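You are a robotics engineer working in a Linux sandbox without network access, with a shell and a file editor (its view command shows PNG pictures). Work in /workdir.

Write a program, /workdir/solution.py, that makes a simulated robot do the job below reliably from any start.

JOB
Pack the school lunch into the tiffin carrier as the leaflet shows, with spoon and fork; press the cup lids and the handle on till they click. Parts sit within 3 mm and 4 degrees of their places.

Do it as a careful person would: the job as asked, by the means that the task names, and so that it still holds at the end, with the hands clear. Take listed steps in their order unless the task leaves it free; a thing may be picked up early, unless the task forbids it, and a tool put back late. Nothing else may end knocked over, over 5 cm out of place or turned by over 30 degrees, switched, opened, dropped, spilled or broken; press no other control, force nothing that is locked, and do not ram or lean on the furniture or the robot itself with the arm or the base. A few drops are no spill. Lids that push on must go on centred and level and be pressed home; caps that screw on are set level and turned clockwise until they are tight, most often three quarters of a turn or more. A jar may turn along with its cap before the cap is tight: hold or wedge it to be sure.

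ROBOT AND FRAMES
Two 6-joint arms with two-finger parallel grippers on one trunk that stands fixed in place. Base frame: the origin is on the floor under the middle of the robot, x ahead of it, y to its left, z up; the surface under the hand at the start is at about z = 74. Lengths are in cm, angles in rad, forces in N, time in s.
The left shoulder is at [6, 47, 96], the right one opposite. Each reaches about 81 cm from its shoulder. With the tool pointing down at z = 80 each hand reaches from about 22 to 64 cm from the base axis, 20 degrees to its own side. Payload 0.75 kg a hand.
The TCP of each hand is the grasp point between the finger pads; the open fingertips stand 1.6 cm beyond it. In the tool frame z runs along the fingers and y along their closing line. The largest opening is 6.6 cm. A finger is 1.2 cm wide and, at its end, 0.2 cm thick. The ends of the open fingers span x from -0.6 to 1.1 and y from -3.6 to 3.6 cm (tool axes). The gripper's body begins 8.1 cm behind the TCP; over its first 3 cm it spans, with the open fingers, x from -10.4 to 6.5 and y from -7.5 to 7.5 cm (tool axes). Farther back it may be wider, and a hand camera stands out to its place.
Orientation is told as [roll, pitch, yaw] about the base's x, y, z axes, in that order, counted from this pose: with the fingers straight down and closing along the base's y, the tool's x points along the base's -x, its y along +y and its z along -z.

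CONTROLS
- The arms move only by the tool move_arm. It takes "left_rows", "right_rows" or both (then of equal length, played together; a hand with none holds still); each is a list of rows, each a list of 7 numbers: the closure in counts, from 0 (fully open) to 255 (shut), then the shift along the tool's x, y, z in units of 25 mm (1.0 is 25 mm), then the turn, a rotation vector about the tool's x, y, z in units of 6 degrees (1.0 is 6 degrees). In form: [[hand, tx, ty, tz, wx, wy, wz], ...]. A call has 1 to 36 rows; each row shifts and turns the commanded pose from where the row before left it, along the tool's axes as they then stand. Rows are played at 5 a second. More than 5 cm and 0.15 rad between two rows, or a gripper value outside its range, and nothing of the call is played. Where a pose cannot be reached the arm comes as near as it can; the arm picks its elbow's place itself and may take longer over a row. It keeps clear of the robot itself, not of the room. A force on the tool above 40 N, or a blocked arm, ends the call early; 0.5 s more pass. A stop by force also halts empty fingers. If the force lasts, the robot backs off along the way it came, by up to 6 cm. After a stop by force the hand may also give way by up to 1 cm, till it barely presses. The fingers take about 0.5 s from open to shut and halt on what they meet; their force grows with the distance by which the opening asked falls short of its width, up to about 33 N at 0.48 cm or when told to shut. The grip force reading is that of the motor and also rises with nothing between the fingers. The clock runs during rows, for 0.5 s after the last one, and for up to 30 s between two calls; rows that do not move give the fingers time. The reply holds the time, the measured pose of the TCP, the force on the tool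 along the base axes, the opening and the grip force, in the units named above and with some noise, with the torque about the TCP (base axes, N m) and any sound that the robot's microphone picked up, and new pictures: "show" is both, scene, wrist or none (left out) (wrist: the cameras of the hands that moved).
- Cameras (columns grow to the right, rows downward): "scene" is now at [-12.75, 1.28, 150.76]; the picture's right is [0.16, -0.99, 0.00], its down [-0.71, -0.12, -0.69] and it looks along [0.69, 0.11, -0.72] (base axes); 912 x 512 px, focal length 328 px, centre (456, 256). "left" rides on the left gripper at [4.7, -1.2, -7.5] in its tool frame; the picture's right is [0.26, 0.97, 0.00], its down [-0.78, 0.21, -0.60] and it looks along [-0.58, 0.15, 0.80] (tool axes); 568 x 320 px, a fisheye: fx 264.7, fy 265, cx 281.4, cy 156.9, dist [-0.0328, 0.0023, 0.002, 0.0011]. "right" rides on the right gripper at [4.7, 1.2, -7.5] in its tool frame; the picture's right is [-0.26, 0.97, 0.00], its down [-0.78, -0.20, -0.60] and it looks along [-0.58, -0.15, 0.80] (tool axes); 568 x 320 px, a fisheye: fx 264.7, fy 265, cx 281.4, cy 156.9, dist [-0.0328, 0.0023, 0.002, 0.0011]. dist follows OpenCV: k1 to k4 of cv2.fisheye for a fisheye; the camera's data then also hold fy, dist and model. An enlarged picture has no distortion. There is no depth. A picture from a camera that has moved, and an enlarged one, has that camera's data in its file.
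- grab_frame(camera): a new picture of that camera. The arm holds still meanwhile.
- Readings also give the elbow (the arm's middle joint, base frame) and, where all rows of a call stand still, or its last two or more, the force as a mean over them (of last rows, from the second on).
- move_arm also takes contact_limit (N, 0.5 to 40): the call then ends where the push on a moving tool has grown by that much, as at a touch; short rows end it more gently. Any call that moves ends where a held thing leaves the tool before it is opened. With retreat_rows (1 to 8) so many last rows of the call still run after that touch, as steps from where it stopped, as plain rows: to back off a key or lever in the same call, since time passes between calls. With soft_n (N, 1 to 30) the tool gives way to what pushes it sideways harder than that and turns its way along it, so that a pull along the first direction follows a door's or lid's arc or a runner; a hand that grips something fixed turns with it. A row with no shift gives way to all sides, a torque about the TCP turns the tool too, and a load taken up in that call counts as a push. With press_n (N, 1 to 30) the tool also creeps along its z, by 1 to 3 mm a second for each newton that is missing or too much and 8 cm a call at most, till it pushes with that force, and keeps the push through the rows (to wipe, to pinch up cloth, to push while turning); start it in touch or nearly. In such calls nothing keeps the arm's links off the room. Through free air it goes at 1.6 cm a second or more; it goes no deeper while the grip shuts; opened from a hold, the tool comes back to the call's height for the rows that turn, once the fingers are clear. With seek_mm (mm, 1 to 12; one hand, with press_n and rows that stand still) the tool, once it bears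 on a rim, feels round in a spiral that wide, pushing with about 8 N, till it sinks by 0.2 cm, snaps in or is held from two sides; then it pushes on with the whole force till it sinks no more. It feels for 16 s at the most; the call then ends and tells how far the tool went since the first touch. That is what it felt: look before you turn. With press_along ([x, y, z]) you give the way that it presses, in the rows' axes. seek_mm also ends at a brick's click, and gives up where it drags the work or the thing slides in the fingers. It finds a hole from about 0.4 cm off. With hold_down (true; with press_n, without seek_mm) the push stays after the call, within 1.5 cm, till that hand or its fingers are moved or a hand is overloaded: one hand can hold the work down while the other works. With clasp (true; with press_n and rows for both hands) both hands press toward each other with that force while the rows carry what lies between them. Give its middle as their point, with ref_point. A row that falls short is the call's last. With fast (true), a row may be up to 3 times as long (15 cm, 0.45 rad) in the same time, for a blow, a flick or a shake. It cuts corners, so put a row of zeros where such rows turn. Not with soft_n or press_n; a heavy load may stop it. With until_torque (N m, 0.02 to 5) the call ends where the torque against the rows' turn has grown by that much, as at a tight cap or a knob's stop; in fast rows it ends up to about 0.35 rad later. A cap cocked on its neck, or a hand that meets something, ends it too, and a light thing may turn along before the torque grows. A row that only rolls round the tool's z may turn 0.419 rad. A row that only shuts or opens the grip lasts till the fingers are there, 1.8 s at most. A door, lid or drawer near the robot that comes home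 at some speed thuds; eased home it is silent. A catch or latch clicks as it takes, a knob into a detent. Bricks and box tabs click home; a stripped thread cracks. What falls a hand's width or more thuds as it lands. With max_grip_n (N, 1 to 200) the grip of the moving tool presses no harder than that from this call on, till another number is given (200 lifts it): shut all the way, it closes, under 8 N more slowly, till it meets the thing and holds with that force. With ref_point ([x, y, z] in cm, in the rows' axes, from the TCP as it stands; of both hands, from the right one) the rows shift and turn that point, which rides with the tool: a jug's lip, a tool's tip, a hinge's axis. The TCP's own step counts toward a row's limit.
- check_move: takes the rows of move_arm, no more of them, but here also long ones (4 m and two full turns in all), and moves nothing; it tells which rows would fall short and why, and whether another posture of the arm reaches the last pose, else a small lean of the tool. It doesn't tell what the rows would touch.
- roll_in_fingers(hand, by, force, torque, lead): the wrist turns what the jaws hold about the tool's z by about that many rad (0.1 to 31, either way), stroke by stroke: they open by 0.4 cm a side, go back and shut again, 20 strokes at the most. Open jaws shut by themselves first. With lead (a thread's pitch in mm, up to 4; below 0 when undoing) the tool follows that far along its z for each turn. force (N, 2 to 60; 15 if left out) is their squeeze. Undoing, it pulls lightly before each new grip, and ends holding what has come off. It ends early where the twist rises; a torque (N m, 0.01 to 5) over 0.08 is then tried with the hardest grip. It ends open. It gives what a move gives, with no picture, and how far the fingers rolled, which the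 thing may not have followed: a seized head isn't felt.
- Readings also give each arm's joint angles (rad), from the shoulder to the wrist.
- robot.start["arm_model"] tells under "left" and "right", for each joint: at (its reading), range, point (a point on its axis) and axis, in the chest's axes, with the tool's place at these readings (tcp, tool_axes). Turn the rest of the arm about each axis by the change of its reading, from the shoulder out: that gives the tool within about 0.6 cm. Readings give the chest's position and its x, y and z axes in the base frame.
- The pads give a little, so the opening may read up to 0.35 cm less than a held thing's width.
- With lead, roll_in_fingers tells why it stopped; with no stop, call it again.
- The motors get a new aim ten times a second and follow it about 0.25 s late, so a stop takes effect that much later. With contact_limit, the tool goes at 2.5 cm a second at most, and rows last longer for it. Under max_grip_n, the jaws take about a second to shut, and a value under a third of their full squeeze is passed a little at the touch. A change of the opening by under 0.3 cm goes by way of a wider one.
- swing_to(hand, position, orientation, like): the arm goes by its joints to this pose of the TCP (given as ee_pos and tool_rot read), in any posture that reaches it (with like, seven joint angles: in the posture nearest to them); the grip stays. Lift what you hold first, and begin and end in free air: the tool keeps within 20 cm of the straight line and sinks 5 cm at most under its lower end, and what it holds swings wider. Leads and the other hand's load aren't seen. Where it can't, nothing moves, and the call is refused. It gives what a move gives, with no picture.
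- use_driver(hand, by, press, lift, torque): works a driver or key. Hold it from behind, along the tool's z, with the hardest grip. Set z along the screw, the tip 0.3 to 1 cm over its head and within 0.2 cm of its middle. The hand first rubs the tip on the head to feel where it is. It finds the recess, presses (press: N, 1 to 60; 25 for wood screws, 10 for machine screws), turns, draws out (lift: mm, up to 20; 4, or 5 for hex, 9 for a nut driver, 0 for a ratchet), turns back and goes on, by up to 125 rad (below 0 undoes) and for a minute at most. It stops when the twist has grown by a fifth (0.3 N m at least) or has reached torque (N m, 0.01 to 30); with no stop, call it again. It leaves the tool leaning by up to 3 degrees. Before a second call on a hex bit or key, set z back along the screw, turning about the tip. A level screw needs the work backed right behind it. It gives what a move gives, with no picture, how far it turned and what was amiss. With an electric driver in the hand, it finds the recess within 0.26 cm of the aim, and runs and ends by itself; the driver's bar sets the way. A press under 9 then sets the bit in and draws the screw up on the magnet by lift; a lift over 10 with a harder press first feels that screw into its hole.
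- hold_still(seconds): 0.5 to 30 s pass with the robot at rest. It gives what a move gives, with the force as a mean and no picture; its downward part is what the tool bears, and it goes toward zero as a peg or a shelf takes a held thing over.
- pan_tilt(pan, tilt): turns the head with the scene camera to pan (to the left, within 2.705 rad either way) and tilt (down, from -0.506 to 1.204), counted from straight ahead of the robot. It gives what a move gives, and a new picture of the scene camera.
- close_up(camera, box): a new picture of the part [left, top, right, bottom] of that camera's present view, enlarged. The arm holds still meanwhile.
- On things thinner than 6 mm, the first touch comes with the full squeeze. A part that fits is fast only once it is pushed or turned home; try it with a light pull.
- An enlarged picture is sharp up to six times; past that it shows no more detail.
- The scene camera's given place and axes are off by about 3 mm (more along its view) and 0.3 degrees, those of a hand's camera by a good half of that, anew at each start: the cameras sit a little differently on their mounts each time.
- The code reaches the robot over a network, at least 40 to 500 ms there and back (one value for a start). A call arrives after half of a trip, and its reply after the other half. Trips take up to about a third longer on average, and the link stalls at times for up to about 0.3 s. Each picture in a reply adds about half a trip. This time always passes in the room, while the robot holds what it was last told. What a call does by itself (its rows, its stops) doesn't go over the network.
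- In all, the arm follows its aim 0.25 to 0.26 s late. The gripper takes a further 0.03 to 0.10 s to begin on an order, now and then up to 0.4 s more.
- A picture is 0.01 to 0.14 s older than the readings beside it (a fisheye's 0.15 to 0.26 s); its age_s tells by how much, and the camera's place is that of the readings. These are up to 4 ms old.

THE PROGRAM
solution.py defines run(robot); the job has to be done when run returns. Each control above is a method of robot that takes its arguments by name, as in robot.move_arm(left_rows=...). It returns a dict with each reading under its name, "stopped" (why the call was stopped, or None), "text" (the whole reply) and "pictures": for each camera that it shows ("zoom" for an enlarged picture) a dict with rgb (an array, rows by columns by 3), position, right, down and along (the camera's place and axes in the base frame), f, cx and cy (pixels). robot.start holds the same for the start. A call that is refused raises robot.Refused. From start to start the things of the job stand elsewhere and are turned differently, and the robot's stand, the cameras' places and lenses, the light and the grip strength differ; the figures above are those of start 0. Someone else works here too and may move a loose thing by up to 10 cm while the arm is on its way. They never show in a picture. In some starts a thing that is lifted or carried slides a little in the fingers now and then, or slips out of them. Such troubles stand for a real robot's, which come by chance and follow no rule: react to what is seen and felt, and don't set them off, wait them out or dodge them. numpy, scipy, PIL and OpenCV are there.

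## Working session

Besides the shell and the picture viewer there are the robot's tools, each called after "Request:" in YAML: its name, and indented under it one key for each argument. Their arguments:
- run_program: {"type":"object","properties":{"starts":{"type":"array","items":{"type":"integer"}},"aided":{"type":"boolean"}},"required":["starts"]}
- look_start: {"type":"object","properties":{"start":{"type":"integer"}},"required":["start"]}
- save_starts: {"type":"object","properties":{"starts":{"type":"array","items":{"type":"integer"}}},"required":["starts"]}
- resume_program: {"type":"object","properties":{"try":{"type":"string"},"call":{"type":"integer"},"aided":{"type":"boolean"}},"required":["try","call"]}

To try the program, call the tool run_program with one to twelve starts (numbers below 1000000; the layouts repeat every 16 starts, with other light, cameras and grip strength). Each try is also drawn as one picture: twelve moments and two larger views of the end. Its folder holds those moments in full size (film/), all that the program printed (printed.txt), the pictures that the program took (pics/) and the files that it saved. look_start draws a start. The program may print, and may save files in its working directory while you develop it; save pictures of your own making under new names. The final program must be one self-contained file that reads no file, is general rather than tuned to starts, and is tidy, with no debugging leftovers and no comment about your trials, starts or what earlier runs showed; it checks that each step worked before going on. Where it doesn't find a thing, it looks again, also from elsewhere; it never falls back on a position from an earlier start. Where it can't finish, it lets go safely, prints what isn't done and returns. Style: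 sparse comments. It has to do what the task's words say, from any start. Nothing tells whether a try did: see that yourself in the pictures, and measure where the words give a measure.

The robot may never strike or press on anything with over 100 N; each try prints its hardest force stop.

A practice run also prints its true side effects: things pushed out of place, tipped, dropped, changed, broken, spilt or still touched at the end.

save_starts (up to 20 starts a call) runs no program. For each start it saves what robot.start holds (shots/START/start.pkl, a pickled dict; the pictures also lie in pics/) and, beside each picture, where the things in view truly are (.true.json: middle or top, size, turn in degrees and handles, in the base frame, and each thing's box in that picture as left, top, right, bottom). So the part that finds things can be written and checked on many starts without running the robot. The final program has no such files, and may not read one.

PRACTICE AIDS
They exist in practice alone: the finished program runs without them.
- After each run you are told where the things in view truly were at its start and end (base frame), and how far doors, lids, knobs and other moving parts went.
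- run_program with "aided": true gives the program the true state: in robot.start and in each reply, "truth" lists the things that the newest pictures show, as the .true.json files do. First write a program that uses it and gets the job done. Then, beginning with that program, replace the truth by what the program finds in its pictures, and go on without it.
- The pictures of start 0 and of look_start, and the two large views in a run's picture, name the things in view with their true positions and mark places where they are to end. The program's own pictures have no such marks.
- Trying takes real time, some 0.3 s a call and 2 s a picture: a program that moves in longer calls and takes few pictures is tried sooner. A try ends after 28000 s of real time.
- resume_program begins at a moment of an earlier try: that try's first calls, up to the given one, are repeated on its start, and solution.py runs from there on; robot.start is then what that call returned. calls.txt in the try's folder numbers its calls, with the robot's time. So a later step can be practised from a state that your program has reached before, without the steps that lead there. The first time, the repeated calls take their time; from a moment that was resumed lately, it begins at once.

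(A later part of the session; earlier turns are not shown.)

```bash
cd /workdir; cat src/h_job.py
```

```text
# ---------------------------------------------------------------- handling

PARKED = {"left": (30, 46, 112), "right": (30, -35, 105)}
# Poses from which a hand's camera sees the table: place, yaw, and lean about the base's y and x.
LOOKOUTS = {"left": [(27, 45, 100, -0.5, -0.6, -0.1), (54, 32, 99, 1.8, 0.6, -0.4), (54, 29, 102, 1.7, -0.6, -0.3),
                     (47, 19, 100, 1.2, 0.6, 0.3), (44, 26, 99, -1.6, -0.4, -0.4), (45, 43, 100, -2.0, 0.6, -0.5),
                     (44, 15, 100, -2.0, 0.5, 0.4), (27, 9, 100, -0.3, -0.5, 0.4)],
            "right": [(32, -9, 99, 0.1, -0.5, 0.2), (48, -14, 103, -0.3, 0.6, 0.5), (36, -14, 100, 1.4, 0.0, 0.5),
                      (30, 2, 102, 2.3, -0.6, 0.1), (31, -13, 100, 1.8, 0.6, -0.4), (28, -20, 100, 2.5, -0.4, -0.3)]}
# Offsets at which a part that lands on a rim feels for its opening.
FEELERS = (0, 0), (0, 0), (0.15, 0), (-0.15, 0), (0, 0.18), (0, -0.18), (0.17, 0.17), (-0.17, -0.17), (0.17, -0.17), (-0.17, 0.17)
GRIP_SPREAD = np.array([0.15, 0.1, 0.15, 0.012, 0.02, 0.012])
STACKED = Entry(1.2, ((0, 5), (0, -5)), 0.6, follows=0.3)
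STOOD = Entry(4.6, (), 3.0, (0, 0.6, 1.2))
PUSHES = 8, 14, 20, 26, 32
# A grip that lets a spoon or fork turn in the fingers as its slot guides it.
LIGHT = 5
# The farthest from the left shoulder that the frame can be packed.
HANDY = 58.5


class Hands:
    """Taking things and putting them down."""

    def __init__(self, robot):
        self.link = Link(robot)
        self.arms = self.left, self.right = Arm(self.link, "left"), Arm(self.link, "right")
        self.world = World(self.link, self.arms)

    def travel(self, arm, T, gap=None):
        """Takes the hand through free air to a pose; empty fingers go to the gap where they have room for that."""
        goal, space = arm.joints(arm.reaching(T), 0.12), Space(self.world, arm)
        if gap is not None and min(space.room(goal, width) for width in np.linspace(arm.gap, gap, 4)[:3]) < 0:
            self.park(arm)
            arm.open(gap)
            gap = None
        route = next(filter(None, (space.route(goal, arm.gap, margin) for margin in (1.4, 0.6, 0.2))), None)
        if not route:
            raise Trouble(f"there is no free way for the {arm.side} arm")
        arm.way_out = []
        arm.follow(route[0], np.clip(1.5 * route[1], 0.8, 3.5))
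        arm.nudge = np.eye(4)
        if gap is not None:
            arm.open(gap)

    def park(self, arm):
        T = flat(*PARKED[arm.side]) @ DOWN
        if np.linalg.norm(arm.pose()[:3, 3] - T[:3, 3]) > 6:
            self.travel(arm, T)

    def lookouts(self, arm):
        """Takes the hand to each of its lookouts that is free."""
        if arm is self.left and self.world.open_tin() and self.overlook(arm, self.world.open_tin()):
            yield
        for x, y, z, yaw, pitch, roll in LOOKOUTS[arm.side]:
            T = flat(x, y, z, yaw) @ turn(1, pitch) @ turn(0, roll) @ DOWN
            if arm.joints(T) is not None and Space(self.world, arm).room(arm.joints(T), arm.gap) > 2:
                self.travel(arm, T)
                yield

    def pointing(self, arm, thing, back, gap, leans):
        """The handiest pose in which the fingers point down at a thing from this far back; None if there is none."""
        space, top = Space(self.world, arm, [thing]), level(thing.pose) @ shift(z=thing.shape.height)
        tools = [top @ turn(2, np.radians(yaw)) @ turn(1, lean) @ DOWN @ shift(-0.27, 0, -TIP - back) for yaw in AROUND for lean in leans]
        marks = [space.ease([(T, gap), (T @ shift(z=-2), gap)]) - 4 * T[2, 2] + 0.1 * T[:3, 0] @ arm.pose()[:3, 0] for T in tools]
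        return tools[np.argmax(marks)] if max(marks) > NO else None

    def overlook(self, arm, thing):
        """Takes the open hand to where its camera has a clear view of a thing, if it can."""
        T = self.pointing(arm, thing, 5.5, FULL_GAP, (0, 0.25, -0.25, 0.5, -0.5))
        if T is not None:
            self.travel(arm, T, FULL_GAP)
        return T is not None

    def take(self, arm, thing, hold, lift=CRUISE):
        world = self.world
        world.snags.append(thing.pose @ hold.tool)
        self.travel(arm, hold.approach(thing.pose)[0], hold.wide)
        if world.refresh(arm, [world.hand(arm), world.scene()]) or thing.lost:
            raise Trouble("something has been moved")
        aloft, near, _ = hold.approach(thing.pose)
        arm.way_out, arm.hold = [aloft], hold
        if np.linalg.norm(untwist(inv(arm.pose()) @ near)[:3]) > 0.5:
            arm.move(near)
        views, group = world.close_views(arm, thing), world.standing(thing)
        world.fit(arm, views, [group], 0.2)
        if group.shows() and not still_there(views, group, world.things):
            group.undo()
            thing.lost = True
            world.find_again(thing, views)
            raise Trouble(f"the {thing.kind} is not where it was")
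        near, on = map(arm.reaching, hold.approach(thing.pose)[1:])
        lifted = arm.reaching(shift(z=lift) @ on)
        arm.way_out.append(near)
        arm.settle(near, close=0.15, height=0.4, lean=0.03, yaw=0.03)
        arm.move(on, 1.0, False)
        if arm.miss(on)[2] < -0.6:
            raise Trouble(f"the fingers met something at the {thing.kind}")
        arm.settle(on, close=0.12, height=0.12, lean=0.025, yaw=0.025, tries=3)
        if lift < CRUISE and arm.miss(on)[2] < -0.28:
            raise Trouble(f"the fingers met something at the {thing.kind}")
        if thing.kind in CUTLERY and thing.lies():
            arm.move(shift(z=-0.35) @ on, 0.5, False)
        arm.shut(hold.grip.force)
        if not -0.55 < arm.gap - hold.width < 0.35:
            raise Trouble(f"the {thing.kind} is not between the fingers")
        arm.load, arm.grip, thing.packed = thing, inv(arm.pose()) @ thing.pose, False
        arm.grip[1, 3] = inv(hold.tool)[1, 3]
        arm.way_out = [lifted]
        arm.move(lifted)
        self.sight(arm)
        world.snags.pop()

    def sight(self, arm, about=(), reach=0.5):
        """Measures how the load sits in the fingers, and where the things about it are."""
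        world, load = self.world, arm.load
        world.loads()
        views = world.close_views(arm, load)
        doubtful = []
        for doubt, reach in ((1, reach), (4, 0.7), (8, 1.4)):
            held = Loose([load], GRIP_SPREAD * (doubt if load in doubtful else 1), arm.pose())
            groups = [world.standing(thing, 0.12 * (doubt if thing in doubtful else 1)) for thing in about]
            if load.kind in CUTLERY:
                held = Loose([load], np.r_[[held.spread[0]] * 3, [held.spread[4]] * 2, 0.002], load.pose @ shift(z=arm.hold.grip.z))
            world.fit(arm, views, [held, *groups], reach)
            doubtful = [group.things[0] for group in (held, *groups)
                        if group.support < 0.5 and group.shows() or np.abs(group.errors / group.spread).max() > 2.5]
            if not doubtful:
                return
        for group in groups:
            if group.support < 0.35 and group.shows():
                group.undo()
                group.things[0].lost = True
                raise Trouble(f"the {group.things[0].kind} is not where it was")
        if held.support < 0.25:
            raise Slipped(f"the {load.kind} is not in the fingers")

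    def bring(self, arm, pose, point=(0, 0, 0), **limits):
        """Takes the load straight to a pose, with care for where its `point` is."""
        T = arm.carrying(pose)
        if np.abs(arm.miss(T)[:3]).max() > 0.3:
            arm.move(T, 1.0)
        arm.settle(T, apply(arm.grip, point), **limits)

    def way_in(self, arm, place):
        arm.hold = arm.hold.as_found(arm.grip, 0.08 if place.entry.drops[0] else 0.3)
        return next(filter(None, (place.best(Space(self.world, arm, give=give), arm.hold)[1] for give in (0, 0.15))), None)

    def keep_clear(self, arm, pose):
        """Makes sure that the hand still has room with its load at this pose, if that has slid."""
        planned, arm.hold = arm.hold, arm.hold.as_found(arm.grip)
        if arm.hold is not planned and Space(self.world, arm, give=0.2).room(arm.joints(arm.carrying(pose)), arm.gap) < 0:
            raise Trouble(f"the {arm.load.kind} has slid in the fingers")

    def footing(self, place):
        """The things by which a place is found."""
        things = place.frame, place.frame is self.world.frame() and self.world.open_tin(), place.base and place.base.thing
        return [thing for thing in dict.fromkeys(things) if thing and thing is not place.thing]

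    def put(self, arm, place, way):
        world, thing, entry = self.world, arm.load, place.entry
        about, place.astray = self.footing(place), np.zeros(2)
        if not place.near:
            self.travel(arm, arm.carrying(place.way(*way)[0]))
            if not about and world.refresh(arm, [world.hand(arm), world.scene()]):
                raise Trouble("something has been moved")
            self.sight(arm, about)
            self.keep_clear(arm, place.way(*way)[-1])
            for pose in place.way(*way)[:-1]:
                self.bring(arm, pose, close=0.12, height=0.25)
        arm.way_out = [arm.carrying(place.way(*way)[-2])]
        if not any(self.lower(arm, place, way, about, aside) for aside in FEELERS[:6 if entry == STACKED else None]):
            if entry != STACKED:
                raise Trouble(f"the {thing.kind} does not go into its place")
            # It may sit otherwise in the fingers than it seems: it is set down as it is, to be looked at and taken anew.
            arm.move(arm.carrying(place.way(*way)[-1] @ shift(z=0.3)), 0.5, False)
        if entry.clicks:
            arm.shut(200)
            self.push(arm, thing, arm.grip[:3, 3])
        world.loads()
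        thing.packed, arm.load = place.frame is world.frame(), None
        thing.pose = place.rest(way[0])
        arm.way_out = [arm.pose(arm.goal) @ shift(z=-arm.hold.back)]
        arm.open(arm.gap + arm.hold.grip.loose + 0.2)
        arm.move(arm.way_out.pop(), 1.0)

    def lower(self, arm, place, way, about, aside):
        """Lowers the load into its place; lifts it again and tells so if it lands on a rim."""
        entry, aside = place.entry, aside - place.astray

        def pose(z):
            return shift(*place.pose[:3, :3] @ (*aside, z)) @ place.way(*way[:2], 0)[-1]

        def descend(z, speed):
            T = arm.carrying(pose(z))
            arm.move(T, speed, False)
            return z - arm.miss(T, arm.grip[:3, 3])[2]

        hover = min(entry.rise, max(entry.guide + 0.35, way[2] + 0.7))
        if about:
            self.bring(arm, pose(hover), close=0.15, height=0.25)
            self.sight(arm, about, 0.25)
            self.keep_clear(arm, pose(way[2]))
        if entry.guide:
            self.bring(arm, pose(hover), close=0.07, yaw=0.012 if entry.guide > 1 else 0.025)
        if entry.guide > 1:
            reached = descend(entry.guide - 0.9, 0.4)
            self.sight(arm, about, 0.4)
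            _, height, lean, _ = place.error(arm.load)
            if entry.clicks and reached > entry.guide - 0.45:
                place.touch(arm.load, self.world.whole.eye)
            if max(reached, height) > entry.guide - 0.45 or lean > 0.06:
                arm.move(shift(z=1.4) @ arm.pose(arm.goal))
                return False
        if entry.guide > 2:
            arm.shut(LIGHT)
            if any(descend(z, 0.5) > max(z + 0.6, 1.5) for z in np.arange(entry.guide - 2, way[2] + 0.5, -1)):
                arm.move(arm.carrying(pose(hover)), 0.7)
                arm.shut(arm.hold.grip.force)
                return False
        if about and not entry.guide:
            self.bring(arm, pose(way[2] + 0.05), close=0.08, height=0.12, yaw=0.025, tries=6 if way[2] > 0.5 else 3)
        elif descend(way[2] - 0.25 * (not way[2]), 0.5) > 0.6 * entry.guide > 0:
            arm.move(arm.carrying(pose(hover)))
            return False
        if entry.guide == STACKED.guide:
            self.centre(arm, place.frame)
        return True

    def centre(self, arm, frame):
        """Eases a seated part toward the frame's axis, within its play, so that the stack does not drift."""
        off = (frame.pose - arm.pose() @ arm.grip)[:2, 3]
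        if np.hypot(*off) > 0.1:
            step = shift(*unit(off) * min(np.hypot(*off), 0.18), 0.18)
            arm.settle(step @ arm.pose(), arm.grip[:3, 3], close=0.06, tries=3)

    def push(self, arm, thing, point):
        """Pushes down, harder and harder, till the thing clicks home."""
        for arm.push, arm.push_point in itertools.product(PUSHES, [point]):
            if self.link.clicked:
                break
            arm.send([arm.command(arm.goal)])
        arm.push = 0
        arm.send([arm.command(arm.goal)])
        thing.clicked = self.link.clicked

    def press(self, arm, thing):
        """Presses a thing home with the fingertips."""
        T = self.pointing(arm, thing, 0, 0, (0, -0.2, 0.2))
        if T is None:
            raise Trouble(f"the {thing.kind} can't be reached to press it")
        self.travel(arm, shift(z=3) @ T, 0)
        arm.way_out = [shift(z=3) @ T]
        arm.move(shift(z=0.5) @ T)
        arm.settle(shift(z=0.5) @ T, (0.27, 0, TIP))
        self.link.clicked = False
        arm.move(shift(z=-0.3) @ T, 0.4, False)
        self.push(arm, thing, (0.27, 0, TIP))
        arm.move(arm.way_out.pop())

    def free_places(self, thing, turned=True):
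        """Free places on the table, the handiest first; for an upright spoon or fork, the free slots of the stand."""
        world, shape, chosen = self.world, thing.shape, []
        others = [other for other in world.things if other is not thing]
        if thing.kind in CUTLERY and not thing.lies():
            slots = [Place(thing.kind, offset, STOOD, stand) for stand in world.all("stand") for offset in SLOTS]
            return [slot for slot in slots if all(apart(slot.pose, piece.pose) > 2 for piece in others if piece.kind in CUTLERY)]
        taken = cKDTree(np.vstack([world.clutter] + [other.dots() for other in others])[:, :2])
        spots = np.stack(np.meshgrid(np.arange(30, 62.0), np.arange(-8, 58.0), TABLE + 0.4), -1).reshape(-1, 3)
        for other in others:
            spots = spots[other.shape.hull.distance(apply(inv(other.pose), spots)) > 0]
        reach, moved, to_frame = (np.linalg.norm((spots - point)[:, :2], axis=1)
                                  for point in (self.left.shoulder, thing.pose[:3, 3], world.frame().pose[:3, 3]))
        costs = 0.25 * np.maximum(reach - 48, 0) + 0.05 * moved
        costs += 99 * (reach > HANDY - 2) if thing.kind == "frame" else 0.5 * np.maximum(16 - to_frame, 0)
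        # A handle that was taken on its side is let go on the edge of its plate, and rights itself.
        tilt = LIES[thing.kind] if thing.kind in CUTLERY else shift(z=0.5) @ turn(0, 0.35) if thing.lies() else np.eye(4)
        footprint, options = np.unique((apply(tilt, shape.dots) * [2, 2, 0]).round(), axis=0) / 2, []
< truncated lines 281-283 >
..., None] + apply(turn(2, yaw), footprint))[..., :2]
            room = np.min([taken.query(dots, distance_upper_bound=4)[0], dots[..., 0] - 26, world.wall - dots[..., 1]], axis=(0, 2))
            options += [(cost - min(free, 4), yaw, *spot[:2]) for cost, free, spot in zip(costs, room, spots) if free > 1.2 and cost < 9]
        for _, yaw, x, y in sorted(options):
            if all(np.hypot(x - other[1], y - other[2]) > 4 or yaw != other[0] for other in chosen):
                chosen.append((yaw, x, y))
        entry = Entry(CRUISE, drops=(0, 0.5, 1.0) if thing.kind in CUTLERY else (0,))
        return [Place(thing.kind, flat(x, y, yaw=yaw), entry, tilt=tilt) for yaw, x, y in chosen[:30]]

    def set_down(self, arm):
        for place in self.free_places(arm.load):
            way = self.way_in(arm, place)
            if way:
                return self.put(arm, place, way)
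        raise GiveUp(f"there is no room to set the {arm.load.kind} down")

    def takers(self, thing, stack=(), give=0.0, least=NO):
        """The spaces of the arms that can get at a thing."""
        spaces = (Space(self.world, arm, [thing], stack, give) for arm in self.arms)
        return [space for space in spaces if choose_hold(space, thing)[0] > least]

    def relay(self, thing, place=None, direct=NO, stack=()):
        """Sets a thing down where the left hand can take it to its place past the stack, and tells whether it did so:
        not if there is no way with a better mark than the direct one. A thing with no place isn't turned."""
        best, marks, later = (direct,), {}, Space(self.world, self.left, [thing], stack)
        takers = self.takers(thing) or self.takers(thing, give=0.3)
        for tried, stop in enumerate(self.free_places(thing, bool(place)) if takers else []):
            stop.yaws = stop.yaws if place else [0]
            onward = choose_hold(later, thing, place, stop.rest(), marks=marks)[0] if place else -0.2 * tried
            for space in takers if onward > best[0] else []:
                mark, hold = choose_hold(space, thing, stop)
                best = max(best, (mark + onward, space.arm, hold, stop), key=first)
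            if tried >= (9 if thing.shape.turns else 2) and best[0] > NO:
                break
        if best[0] == direct:
            return False
        _, arm, hold, stop = best
        if arm is self.right:
            self.park(self.left)
        self.take(arm, thing, hold)
        way = self.way_in(arm, stop)
        if not way:
            raise Trouble(f"the {thing.kind} sits badly in the fingers")
        self.put(arm, stop, way)
        self.park(self.right)
        return True

    def back_off(self, arm, slipped):
        """Gets the hand out of a tight spot, and gives up a load that is gone."""
        arm.push = 0
        if arm.load and (slipped or arm.gap < arm.hold.width - 0.7):
            self.world.loads()
            arm.load.lost, arm.load = True, None
        if arm.way_out and not arm.load and arm.hold:
            arm.open(max(arm.gap, arm.hold.width + arm.hold.grip.loose))
        while arm.way_out:
            arm.move(arm.way_out.pop(), 1.0, False)
        arm.anchor()


# ---------------------------------------------------------------- the job

CAPPED = Entry(3.2, (), 0.9, follows=1, clicks=True)
DROPPED = Entry(5.5, drops=(0.6, 0.8, 1.0, 1.2, 1.5, 1.8))
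SLOTTED = {out: Entry(6.6, ((1.8 * out, 0), (0.7 * out, 3), (0.7 * out, -3)), 5.0, (0, 0.6, 1.2, 2.0)) for out in (-1, 1)}
# What goes on what and where in the frame, in the leaflet's order; the frame's x runs through its posts.
LEAFLET = [("noodle tin", None, (0, 0, 0.4), STACKED),
           *(("egg", "noodle tin", (0, y, 3.2), Entry(3.3, drops=(0, 0.3))) for y in (2.5, -2.5)),
           ("plain tin", "noodle tin", (0, 0, 5.4), STACKED),
           *((cup, "plain tin", (x, 0, 6.2), Entry(5.5)) for cup, x in (("sauce cup", 2.73), ("stew cup", -2.73))),
           *(("cup lid", cup, (x, 0, 6.2 + CAP_SEAT), CAPPED) for cup, x in (("sauce cup", 2.73), ("stew cup", -2.73))),
           ("divided tin", "plain tin", (0, 0, 10.4), STACKED),
           *(("fritter", "divided tin", (x, y, 11.2), DROPPED) for y in (2.18, -2.18) for x in (2.18, -2.18)),
           ("lid", "divided tin", (0, 0, 15.4), STACKED),
           ("handle", "lid", (0, 0, SHOULDER), Entry(2.7, (), 1.42, follows=0, clicks=True)),
           *((piece, None, (out * POCKET, 0, 8.5), SLOTTED[out]) for piece, out in (("spoon", -1), ("fork", 1)))]
TRIES = 10
POOR = -1.9


class Job(Hands):
    def __init__(self, robot):
        super().__init__(robot)
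        self.places = []
        for kind, base, offset, entry in LEAFLET:
            base = next((place for place in self.places if place.kind == base), None)
            self.places.append(Place(kind, shift(*offset), entry, base=base))

    def begin(self):
        """Finds the things, and measures the errors of the arms and cameras on them."""
        world = self.world
        for arm in self.arms[::-1]:
            arm.swing(arm.joints(flat(*PARKED[arm.side]) @ DOWN))
        world.turn_head()
        views = [world.scene()]
        world.survey(views)
        for focus in itertools.product((36, 58), (-5, 22, 48), [TABLE]):
            if any(map(world.lacking, COUNTS)):
                world.survey([world.scene(np.array(focus), 4)])
        world.map_room()
        for arm in self.arms[::-1]:
            own = [world.hand(arm, calibrated=False) for _ in self.lookouts(arm)]
            calibrate_roughly(arm, own, world.things)
            views += own
            self.park(self.right)
        adjust(views, [world.standing(thing, 1.0) for thing in world.things], cameras=[world.head, *self.arms], reach=0.8)
        for view in views[1:]:
            world.survey([view])
        missing = [kind for kind in COUNTS if world.lacking(kind) and kind != "tray"]
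        if missing:
            raise GiveUp(f"I can't find: {', '.join(missing)}")
        world.sort_cutlery(views)
        world.map_room()
        frame = world.frame()
        frame.pose = flat(*frame.pose[:3, 3], wrap(yaw_of(frame.pose) + np.pi / 4, np.pi) - np.pi / 4)
        for place in self.places:
            place.frame = frame

    def search(self):
        """Looks for the lost things: from the head, then from the hands."""
        world = self.world

        def look(views):
            return all([world.find_again(thing, views) for thing in world.things if thing.lost])
        if not any(thing.lost for thing in world.things) or look([world.scene()]):
            return
        for arm in self.arms:
            self.park(arm)
        if look([world.scene()]) or look([world.scene(apply(world.frame().pose, UP * 8), 4)]):
            return
        for arm in self.arms:
            if any(look([world.hand(arm)]) for _ in self.lookouts(arm)):
                return self.park(self.right)
            self.park(arm)
        needed = [thing.kind for thing in world.things if thing.lost and thing.kind not in ("tray", "stand")]
        if needed:
            raise GiveUp(f"I can't find: {', '.join(needed)}")
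        for thing in world.things:
            thing.lost = False

    def make_way(self):
        """Fetches a frame that stands too far off, or a thing that the stack would shut in; tells whether it moved one."""
        frame, seen = self.world.frame(), set()
        if not self.world.riders(frame) and apart(frame.pose, shift(*self.left.shoulder)) > HANDY and self.relay(frame):
            return True
        for i, place in enumerate(self.places):
            stack = [Thing(lower.kind, lower.pose).dots() for lower in self.places[:i] if lower.entry == STACKED and not lower.filled]
            for thing in self.world.all(place.kind):
                if stack and thing not in seen and apart(thing.pose, frame.pose) < 20:
                    seen.add(thing)
                    if not self.takers(thing, stack, least=-1.2) and self.relay(thing, place, stack=stack):
                        return True
        return False

    def fill(self, place):
        world, arm, goal = self.world, self.left, place
        if arm.load and arm.load is not place.thing:
            self.set_down(arm)
        if place.entry == STACKED and not place.thing and place.tries < TRIES / 2 and self.make_way():
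            return
        if not arm.load:
            used = [other.thing for other in self.places if other is not place]
            things = [place.thing] if place.thing else [thing for thing in world.all(place.kind) if thing not in used]
            afresh = place.kind == "handle" and (things[0].lies() or things[0].pose[2, 3] > TABLE + 5)
            if afresh and self.relay(things[0], place):
                return
            goal = place.thing and place.close_by(place.thing) or place
            lift = CRUISE if goal is place else goal.entry.rise
            for give in (0, 0.13)[:2 if goal is not place or place.kind in CUTLERY else 1]:
                marks = {}
                mark, hold, thing = max(((*choose_hold(Space(world, arm, [thing], give=give), thing, goal, None, lift, marks), thing)
                                         for thing in things), key=first)
                if hold:
                    break
            if not hold and goal is not place:
                print(f"The {place.kind} may be a little off, and the fingers can't get at it.")
                place.filled = thing.packed = True
                return
            if thing.kind == "fritter" and world.bed(thing) == ON_RIM and self.relay(thing, place):
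                return
            if goal is place and (not hold or mark < POOR and thing.kind not in CUTLERY) and self.relay(thing, place, mark):
                return
            if not hold:
                raise GiveUp(f"the {thing.kind} is out of reach")
            try:
                self.take(arm, thing, hold, lift)
            finally:
                place.thing = arm.load or place.thing
        way = self.way_in(arm, goal) or goal is not place and (goal.yaws[0], (), 0.3)
        if not way:
            return self.set_down(arm)
        self.link.clicked = False
        self.put(arm, goal, way)
        place.filled, place.checked = True, False
        if place.entry.clicks:
            self.fasten(arm, place)
        self.inspect(arm, place)

    def fasten(self, arm, place):
        """Sees to it that a part has clicked home; a cup and its lid are one thing from then on."""
        thing, place.filled = place.thing, False
        if not thing.clicked:
            self.measure(arm, [place])
            if thing.lost or place.error(thing)[0] > 0.4:
                raise Trouble(f"the {place.kind} is not on its seat")
            self.press(arm, thing)
        if not thing.clicked:
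            self.measure(arm, [place])
            _, height, lean, _ = place.error(thing)
            if thing.lost or height > 0.2 or lean > 0.05:
                raise Trouble(f"the {place.kind} has not clicked")
            print(f"The {place.kind} is pressed home, though no click was heard.")
        place.filled = True
        if place.kind == "cup lid":
            cup = place.base.thing
            cup.kind, cup.shape = "closed cup", SHAPES["closed cup"]
            self.world.things.remove(thing)

    def measure(self, arm, places):
        """Fits the parts in these places anew; gives the places whose parts are off or don't show clearly."""
        world, things = self.world, [place.thing for place in places]
        for place, thing in zip(places, things):
            thing.pose = flat(*thing.pose[:2, 3], place.pose[2, 3], yaw_of(thing.pose))
        groups = [seated(place.thing, place.entry) for place in places]
        views = world.close_views(arm, things[0])
        world.fit(arm, views, [world.standing(thing, 0.12) for thing in self.footing(places[0])] + groups, 0.5)
        doubtful = []
        for place, thing, group in zip(places, things, groups):
            clear = group.shows() and group.support > 0.5
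            if not clear:
                group.undo()
            coloured = thing.kind in PATCHES and patch_share(views, thing.kind, thing.pose, set(world.things) - {thing}) > 0.45
            thing.lost = group.shows() and group.support < 0.38 and not coloured
            if thing.lost or not place.holds(thing) or not clear and place is places[0]:
                doubtful.append(place)
        return doubtful

    def inspect(self, arm, place):
        """Measures the part just placed and its neighbours in the open tin; what is off is to be placed again."""
        place = place.base if place.kind == "cup lid" else place
        places = [place] + [other for other in self.places if other.filled and other is not place
                            and not other.entry.guide and other.base is place.base and not place.entry.guide]
        if self.measure(arm, places) and self.overlook(arm, place.thing if place.entry.guide else place.base.thing):
            self.measure(arm, places)
        for other in places:
            thing = other.thing
            other.filled = not thing.lost and (other.holds(thing) or thing.clicked)
            thing.packed = other.filled
            if other.filled:
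                thing.pose = flat(*thing.pose[:2, 3], other.pose[2, 3], yaw_of(thing.pose))
                other.checked = True

    def attempt(self, step, *arguments):
        try:
            self.search()
            step(*arguments)
        except (Trouble, ValueError) as trouble:
            print(f"Trying again: {trouble}.")
            self.recover(trouble)

    def recover(self, trouble):
        for _ in range(3):
            try:
                for arm in self.arms:
                    self.back_off(arm, isinstance(trouble, Slipped))
                if self.right.load:
                    self.set_down(self.right)
                return self.park(self.right)
            except (Trouble, ValueError) as more:
                trouble = more

    def next_place(self):
        return next((place for place in self.places if not place.filled), None)

    def pack(self, place):
        place.tries += 1
        if place.tries > TRIES:
            raise GiveUp(f"the {place.kind} does not get to its place")
        self.attempt(self.fill, place)

    def finish(self):
        for arm in self.arms:
            try:
                if arm.load:
                    self.set_down(arm)
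                self.park(arm)
            except (Trouble, GiveUp) as why:
                print(f"The {arm.side} hand is not clear: {why}.")


def run(robot):
    job = Job(robot)
    try:
        job.begin()
        while job.next_place():
            job.pack(job.next_place())
    except (Trouble, GiveUp) as why:
        print(f"Stopping: {why}.")
    job.finish()
    left = [place.kind for place in job.places if not place.filled]
    print(f"Not packed: {', '.join(left)}." if left else "The lunch is packed.")
```

```bash
cd /workdir; export OMP_NUM_THREADS=1 OPENBLAS_NUM_THREADS=1; cat dev/t113.py; cat dev/t97.py | head -40; grep -n "fritter" src/[a-f]*.py; grep -n "FINGER\|def solid\|def hand_solid" -A6 src/b_shapes.py | head -90
```

```text
# release of each fritter: tool axes in the frame, room of the fingers, hand shift on opening, true jump
from lib import *
from t112 import rel
import re
rows=[]
for run in sys.argv[1:]:
    L=open(rundir(run)+'/log.txt').read().splitlines(); log={e[0]:e for e in logof(run)}; cur=None; fs=sorted(int(f[-8:-4]) for f in glob.glob(rundir(run)+'/f*.pkl'))
    for l in L:
        s=l[12:]
        if s.startswith('TAKE'): m=re.match(r'TAKE left fritter \[(.*?)\] lean (\d+) w (\S+)/',s); cur=m and float(m.group(1).split()[2])<80 and dict(lean=int(m.group(2)))
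        if not cur: continue
        m=re.match(r'PUT fritter \[(.*?)\] way (\S+) \(\) (\S+)',s)
        if m and float(m.group(1).split()[2])>80: cur['drop']=float(m.group(3))
        if s.startswith('  lower True') and 'drop' in cur:
            n=int(l[:4]); a=max(f for f in fs if f<=n); b=min(f for f in fs if f>n)
            A=restore(rundir(run)+'/f%04d.pkl'%a); B=restore(rundir(run)+'/f%04d.pkl'%b); ra,rb=rel(A),rel(B)
            if not ra or not rb: continue
            F=[t for t in A['things'] if t.kind=='frame'][0].pose; T=inv(F)@A['tool']; held=inv(A['tool'])@[g for g in A['groups'] if g.things[0].kind=='fritter'][0].things[0].pose
            k=max(i for i in range(n-5,n+1) if 'left_ee_pos' in log[i][3]); r0,r1,r2=log[k][3],log[n+1][3],log[n+2][3]
            jump=(rb[1]-rb[0])[:2]; y=unit(T[:2,1]); f=np.array([y[1],-y[0]]); f*=np.sign(f@T[:2,2])
            rows.append((np.hypot(*jump),'%s %d at %s lean %d drop %.1f heading %4.0f roll %3.0f held %s gap %.2f>%.2f F %.1f shift %s dt %.1f tilt %d jump %s fwd/side %s'%(run,n,np.sign(ra[0][:2]),cur['lean'],cur['drop'],np.degrees(np.arctan2(f[1],f[0])),np.degrees(np.arcsin(T[2,1])),apply(held,UP*1.45),r0['left_finger_gap'],r1['left_finger_gap'],r0['left_finger_force'],np.subtract(r1['left_ee_pos'],r0['left_ee_pos']),r1['t']-r0['t'],ra[2],jump,np.array([jump@f,jump@y]))))
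            cur=None
rows.sort(reverse=True)
for r in rows[:14]+rows[14::7]: print(r[1].replace('_start','_'))
from lib import *
def fresh(J):
    "old checkpoints: new places"
    N=Job.__new__(Job); old=J.places; J.places=[]
    for (kind, base, offset, entry),o in zip(LEAFLET,old):
        base = next((place for place in J.places if place.kind == base), None)
        p=Place(kind, shift(*offset), entry, o.frame, base); p.thing,p.filled,p.checked,p.tries=o.thing,o.filled,o.checked,o.tries; J.places.append(p)
    return J
def dry(J):
    W=J.world
    for a in J.arms: q=a.joints(flat(*PARKED[a.side])@DOWN); a.goal=q; a.read_joints=(lambda q=q:q)
    def take(arm,thing,hold,*a): J.msg+='take %s z%.1f roll %.2f lean %.0f vert %.0f; '%(arm.side,hold.grip.z,hold.grip.roll,np.degrees(np.pi-lean_of(hold.tool)),np.degrees(np.pi-lean_of(thing.pose@hold.tool))); J.h=hold; J.t=thing
    def put(arm,stop,way): J.t.pose=stop.rest(way[0]); J.msg+='put %s yaw %.0f; '%(stop.pose[:2,3],np.degrees(yaw_of(stop.pose)))
    J.take,J.put=take,put; J.way_in=lambda arm,stop:stop.best(Space(W,arm,[J.t]),J.h)[1]; J.park=lambda a:0; J.msg=''
def plan(J,t,P):
    W=J.world; J.msg=''; t0=time.time()
    m,h=choose_hold(Space(W,J.left,[t]),t,P) if t.kind!='handle' else (NO,None)
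    if not h:
        ok=J.relay(t,P)
        if ok: m,h=choose_hold(Space(W,J.left,[t]),t,P)
    return J.msg+('then %.1f z%.1f lean %.0f'%(m,h.grip.z,np.degrees(np.pi-lean_of(h.tool))) if h else 'NONE')+' %.0fs'%(time.time()-t0)
if __name__=='__main__':
  for run,n,c,kind in (('027_start33',555,556,'handle'),('027_start38',573,574,'fork'),('027_start45',560,561,'spoon')):
    J=fresh(ck(run,n)); W=J.world; t=W.all(kind)[0]
    v=W.scene_view(picture(run,c)); print(W.find_again(t,[v]),t.middle())
    dry(J); print(run,plan(J,t,J.next_place()),flush=True)
src/b_shapes.py:215:    fritter = Shape(1.75, 2.9, 0)
src/b_shapes.py:216:    fritter.ball(np.array([1.7, 1.7, 1.44]), 1.45, BROWN)
src/b_shapes.py:247:              "lid": lid, "egg": egg, "fritter": fritter, "stew cup": cup_shape(), "sauce cup": cup_shape(),
src/d_vision.py:145:COLOURS = {"fritter": (5, 33, 0.52, 1, 0.15, 0.9), "yolk": (38, 62, 0.45, 1, 0.6, 9), "sauce": (340, 371, 0.4, 1, 0.25, 9),
src/e_find.py:7:          "fritter": 4, "sauce cup": 1, "stew cup": 1, "cup lid": 2, "tray": 1}
src/e_find.py:8:FOOD = "egg", "fritter"
src/e_find.py:14:PATCHES = {"fritter": ("fritter", 1.45, 1.4, 1.4), "egg": ("yolk", 1.9, 1.1, 1.1), "sauce cup": ("sauce", 2.8, 1.7, 1.7),
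256:def hand_solid(sign, gap, pieces=None):
257-    """The two fingers, then the gripper's body, cameras and wrist, in the tool frame."""
258-    finger = np.vstack([box(-0.35, 0.9, 0, 0.2, TIP, TIP), box(-2.5, 2.55, 0.35, 2.7, -3.7, -3.7),
259-                        box(-3.0, 3.0, 0.45, 2.8, -5.1, -5.1), box(-2.2, 2.2, 0.45, 2.8, -7.4, -7.4)]) + [0, gap / 2, 0]
260-    depth_camera = np.vstack([box(-11.2, -7.0, -2.4, 2.4, -9.4, -9.4), box(-11.3, -5.8, -2.4, 2.4, -11.5, -11.5),
261-                              box(-10.5, -5.8, -2.4, 2.4, -13.4, -13.4)])
262-    rail = np.vstack([box(-2.2, 2.2, -7.5, 7.5, -10.2, -7.4), box(-3.7, 3.2, -2.5, 2.5, -10.2, -7.9)])
```

```bash
cd /workdir; cat src/c_arm.py
```

```text
# ---------------------------------------------------------------- arms

DEAD_BAND = np.array([4.0, 12.5, 6.5, 1.5, 1.5, 5.0]) * 1e-3
GIVE = np.array([6.0, 2.05, 2.3, 10.0, 9.3, 10.0]) * 1e-5
STICK = np.array([1.3, 2.0, 3.0, 1.0, 1.0, 1.5]) * 1e-3


class Link:
    """The robot, with its newest readings, and whether something has clicked."""

    def __init__(self, robot):
        self.robot = robot
        self.now = robot.start
        self.clicked = False

    def call(self, name, **arguments):
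        try:
            reply = getattr(self.robot, name)(**arguments)
        except self.robot.Refused as why:
            raise Trouble(f"{name} was refused: {why}")
        if "left_ee_pos" in reply:
            self.now = reply
        self.clicked |= bool(re.search("click|snap", str(reply.get("heard"))))
        return reply


class Arm:
    # The likely size of an arm's errors: joint zeros, base shift and tilt, camera shift and turn.
    spread = np.r_[0.04, 0.02, 0.02, 0.07, 0.07, 0.07, 1.2, 1.2, 0.6, 0.004, 0.004, 1e-5, [0.17] * 3, [0.003] * 3]
    likely = 0

    def __init__(self, link, side):
        self.link, self.side = link, side
        self.sign = 1 if side == "right" else -1
        model = link.now["arm_model"][side]
        points = np.array(model["point"])
        self.shoulder = points[1] + link.now["chest position"]
        self.upper = np.linalg.norm(points[3] - points[1])
        self.fore = np.linalg.norm(points[5] - points[3])
        self.hand = np.linalg.norm(model["tcp"] - points[5])
        reach = points[3] - points[1]
        self.crook = np.arccos(reach[2] / self.upper) - model["at"][1]
        self.limits = np.delete(model["range"], 2, 0)
        self.mount = inv(self.read_pose()) @ camera_pose(link.now["pictures"][side])
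        self.errors = np.zeros(len(self.spread))
        self.nudge = np.eye(4)
        self.gain = None
        self.aim = self.read_pose()
        self.aim_known = False
        self.slack = np.zeros(6)
        self.bias = np.array([0, -0.0025, 0.001, 0, 0, 0])
        self.band = DEAD_BAND.copy()
        self.goal = self.read_joints()
        self.closure = 0
        self.load = None
        self.grip = None
        self.hold = None
        self.way_out = []
        self.push = 0.0
        self.push_point = (0, 0, TIP)

    def reading(self, name):
        return self.link.now[f"{self.side}_{name}"]

    @property
    def gap(self):
        return self.reading("finger_gap")

    def read_pose(self):
        T = shift(*self.reading("ee_pos"))
        T[:3, :3] = Rotation.from_euler("xyz", self.reading("tool_rot")).as_matrix()
        return T @ DOWN

    def read_joints(self):
        q = np.delete(self.reading("joint angles"), 2)
        fine = self.solve(self.read_pose())
        return fine if fine is not None and np.abs(fine - q).max() < 0.02 else q

    def chain(self, q):
        """Elbow, wrist and tool frames for these joint angles."""
        s = self.sign
        elbow = shift(*self.shoulder) @ turn(2, s * q[0]) @ turn(1, q[1] + self.crook) @ shift(z=self.upper)
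        wrist = elbow @ turn(1, q[2] - self.crook) @ shift(z=self.fore) @ turn(2, s * q[3])
        return elbow, wrist, wrist @ turn(1, q[4]) @ turn(2, s * q[5]) @ shift(z=self.hand)

    def solve(self, T):
        w = T[:3, 3] - T[:3, 2] * self.hand - self.shoulder
        cos = (w @ w - self.upper ** 2 - self.fore ** 2) / (2 * self.upper * self.fore)
        if abs(cos) >= 1:
            return None
        bend, waist = np.arccos(cos), np.arctan2(w[1], w[0])
        rise = np.arctan2(np.hypot(w[0], w[1]), w[2]) - np.arctan2(self.fore * np.sin(bend), self.upper + self.fore * cos)
        M = (turn(2, waist) @ turn(1, rise + bend)).T @ T
        return np.array([self.sign * waist, rise - self.crook, bend + self.crook, self.sign * np.arctan2(M[1, 2], M[0, 2]),
                         np.arccos(np.clip(M[2, 2], -1, 1)), self.sign * np.arctan2(M[2, 1], -M[2, 0])])

    def base(self, errors):
        return self.nudge @ shift(*self.shoulder) @ twist(errors[6:12]) @ shift(*-self.shoulder)

    def pose(self, q=None, errors=None):
        """Where the tool truly is."""
        q = self.read_joints() if q is None else q
        errors = self.errors if errors is None else errors
        return self.base(errors) @ self.chain(q + errors[:6])[2]

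    def eye(self, errors=None):
        return self.mount @ twist((self.errors if errors is None else errors)[12:])

    def camera(self, q, errors):
        return self.pose(q, errors) @ self.eye(errors)

    def solid(self, gap=None, pieces=None):
        return hand_solid(self.sign, round(self.gap if gap is None else gap, 1), pieces)

    def body(self):
        """The solids that make up the arm, and their poses."""
        q = self.read_joints()
        elbow, wrist, _ = (self.base(self.errors) @ T for T in self.chain(q + self.errors[:6]))
        return [(UPPER_ARM, elbow), (FOREARM, wrist), (self.solid(), self.pose(q))]

    def joints(self, T, bend=0.3):
        """Joint readings that put the tool truly at T; None if that is out of easy reach."""
        q = self.solve(inv(self.base(self.errors)) @ T)
        return q - self.errors[:6] if q is not None and self.easy(q - self.errors[:6], bend) else None

    def easy(self, q, bend=0.3):
        """Whether the elbow has at least this bend, and the other joints keep from their limits to match."""
        inside = (np.abs(q - self.limits.mean(1)) < np.ptp(self.limits, axis=1) / 2 - bend / 4).all()
        return inside and q[2] - self.crook > bend and 0.7 * bend < q[4] < 2.2 - bend / 2 and abs(q[3]) < 2.2 - bend

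    def reaching(self, T, point=(0, 0, TIP), bend=0.12):
        """The tool's pose T; at the end of the arm's reach, it leans a little about a point of the tool."""
        pivot = shift(*apply(T, point))
        axis = unit(np.cross(pivot[:3, 3] - self.shoulder, UP))
        for lean in np.arange(0, 0.12, 0.01):
            leaning = pivot @ twist(np.r_[0, 0, 0, lean * axis]) @ inv(pivot) @ T
            if self.joints(leaning, bend) is not None:
                return leaning
        raise Trouble(f"the {self.side} arm can't reach where it should go")

    def carrying(self, pose):
        """The tool's pose that has the load at this pose."""
        return self.reaching(pose @ inv(self.grip), self.grip[:3, 3], 0.3)

    def levers(self, q, point=(0, 0, 0)):
        """How each joint moves and turns a point of the tool (6 x 6), and the arm's frames."""
        elbow, wrist, tool = frames = self.chain(q)
        pitch = wrist[:3, 1]
        axes = np.array([UP * self.sign, elbow[:3, 1], elbow[:3, 1], wrist[:3, 2] * self.sign, pitch, tool[:3, 2] * self.sign])
        arms = apply(tool, point) - [self.shoulder, self.shoulder, elbow[:3, 3], *[wrist[:3, 3]] * 3]
        return np.vstack([np.cross(axes, arms).T, axes.T]), frames

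    def sag(self, q):
        """How far the joints give way under the arm's weight, its load and the push that it is to give."""
        moves, (elbow, wrist, _) = self.levers(q, (-0.7, 0, -10))
        upper, fore = np.hypot(*(elbow[:2, 3] - self.shoulder[:2])), np.hypot(*(wrist[:2, 3] - elbow[:2, 3]))
        torque = -9.8 * moves[2] + [0, 12.7 * upper * np.sign(q[1] + self.crook) + 4.8 * fore, 4.8 * fore, 0, 0, 0]
        if self.load:
            torque -= self.load.shape.weight * self.levers(q, self.grip[:3, 3])[0][2]
        if self.push:
            torque += self.push * self.levers(q, self.push_point)[0][2]
        return GIVE * torque

    def send(self, poses, rest=1, **options):
        aims = [self.aim]
        for T in poses:
            aims += between(aims[-1], T, 4.8, 0.145)
        aims += aims[-1:] * rest
        for i in range(0, len(aims) - 1, 36):
            part = aims[i:i + 37]
            steps = [untwist(inv(A) @ B) / np.repeat([2.5, np.radians(6)], 3) for A, B in zip(part, part[1:])]
            reply = self.link.call("move_arm", **{f"{self.side}_rows": [[self.closure, *map(float, x)] for x in steps]}, **options)
            self.aim = part[-1]
            why = reply["stopped"] or "out of reach" in reply["text"] and "out of reach"
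            if why:
                self.forget_aim()
                raise (Slipped if re.search("slip|left the|leaves", why) else Trouble)(f"the {self.side} arm was stopped: {why}")

    def forget_aim(self):
        self.goal = self.read_joints()
        self.slack[:] = 0
        self.aim = self.chain(self.goal - self.sag(self.goal))[2]
        self.aim_known = False

    def command(self, q):
        """The pose to ask for so that the joints come to rest at q, in spite of sag and friction."""
        self.slack = np.clip(self.slack + (q - self.goal) / 0.001, -1, 1)
        self.goal = q
        return self.chain(q - self.sag(q) + self.bias + self.slack * self.band)[2]

    def learn(self, driven):
        """Updates sag and friction from where the joints that were driven through free air came to rest."""
        short = np.clip(self.goal - self.read_joints(), -0.008, 0.008) * driven * (np.abs(self.slack) > 0.9)
        self.bias += short * [0.1, 0.4, 0.3, 0.03, 0.05, 0.03]
        self.band = np.clip(self.band + short * self.slack * [0.15, 0.15, 0.15, 0.03, 0.03, 0.05], DEAD_BAND / 2, DEAD_BAND * 2)

    def follow(self, path, speed=3.0, free=True):
        """Plays a path of joint angles, at about `speed` cm a row, with an easy start and end."""
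        self.goal = self.read_joints()
        path = np.array([self.goal, *path])
        tools = [self.chain(q)[2] for q in path]
        steps = np.array([untwist(inv(A) @ B) for A, B in zip(tools, tools[1:])])
        cost = np.max([np.linalg.norm(steps[:, :3], axis=1) / speed,
                       np.linalg.norm(steps[:, 3:], axis=1) / np.minimum(0.11, 0.05 * speed),
                       np.abs(np.diff(path, axis=0)).max(1) / 0.15], axis=0)
        along = np.r_[0, np.cumsum(cost + 1e-6)]
        n = int(along[-1] + (1.5 if along[-1] > 1 else 0)) + 1
        pace = np.minimum(np.minimum(np.arange(n), np.arange(n)[::-1]) * 0.45 + 0.4, 1)
        marks = np.cumsum(pace) / pace.sum() * along[-1]
        knots = np.column_stack([np.interp(marks, along, column) for column in path.T])
        self.send([self.command(q) for q in knots], rest=2)
        if free:
            if np.linalg.norm(self.miss(self.pose(path[-1]))[:3]) > 1.4:
                self.goal, self.aim_known = self.read_joints(), False
                raise Trouble(f"the {self.side} arm is held up by something")
            self.learn(np.abs(path[-1] - path[0]) > 0.004)

    def move(self, T, speed=1.5, free=True):
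        path = [self.joints(self.reaching(P, bend=0.08), 0.08) for P in between(self.pose(), T)]
        if np.abs(np.diff([self.read_joints(), *path], axis=0)).max() > 0.6:
            raise Trouble("a straight move is out of reach")
        self.follow(path, speed, free)

    def miss(self, T, point=(0, 0, 0)):
        now = self.pose()
        return np.r_[apply(T, point) - apply(now, point), untwist(T @ inv(now))[3:]]

    def settle(self, T, point=(0, 0, 0), close=0.09, height=0.15, lean=0.02, yaw=0.02, tries=6):
        """Corrects by the readings till the tool's `point` is where T has it; joints that stick are moved only at need."""
        room = np.array([close, close, height, lean, lean, yaw])
        for attempt in range(tries + 1):
            miss = self.miss(T, point) / room
            if max(np.hypot(*miss[:2]), *np.abs(miss[2:])) < 1:
                return True
            if attempt == tries:
                return False
            q = self.read_joints()
            moves = self.levers(q + self.errors[:6], point)[0] / room[:, None]
            choices = []
            for used in itertools.product((False, True), repeat=6):
                part = moves * used
                step = np.linalg.solve(part.T @ part + np.eye(6), part.T @ miss)
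                cost = np.sum((miss - part @ step) ** 2) + np.sum((part * STICK) ** 2)
                choices.append((cost + (0 if any(used) else 1e9), used, step))
            _, used, step = min(choices, key=lambda choice: choice[0])
            self.slack, self.goal = np.where(used, np.sign(step), self.slack / 2), q + step
            self.send([self.command(self.goal)])
            self.learn(used)

    def anchor(self):
        """In free air: gives the arm a known aim again."""
        if not self.aim_known:
            self.swing(self.goal)

    def swing(self, q):
        self.goal = q
        self.slack[:] = 0
        self.aim = self.chain(q - self.sag(q))[2]
        rpy = Rotation.from_matrix((self.aim @ DOWN)[:3, :3]).as_euler("xyz")
        self.link.call("swing_to", hand=self.side, position=self.aim[:3, 3].tolist(), orientation=rpy.tolist(),
                       like=np.insert(q, 2, 0).tolist())
        self.aim_known = True

    def open(self, gap=FULL_GAP):
        self.closure = int(np.clip(round(255 * (1 - gap / FULL_GAP)), 0, 255))
        self.send([], rest=2)

    def shut(self, force):
        self.closure = 255
        self.send([], rest=4, max_grip_n=force)


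def camera_pose(picture):
    u, _, v = np.linalg.svd(np.column_stack([picture[k] for k in ("right", "down", "along")]))
    T = shift(*picture["position"])
    T[:3, :3] = u @ v
    return T
```

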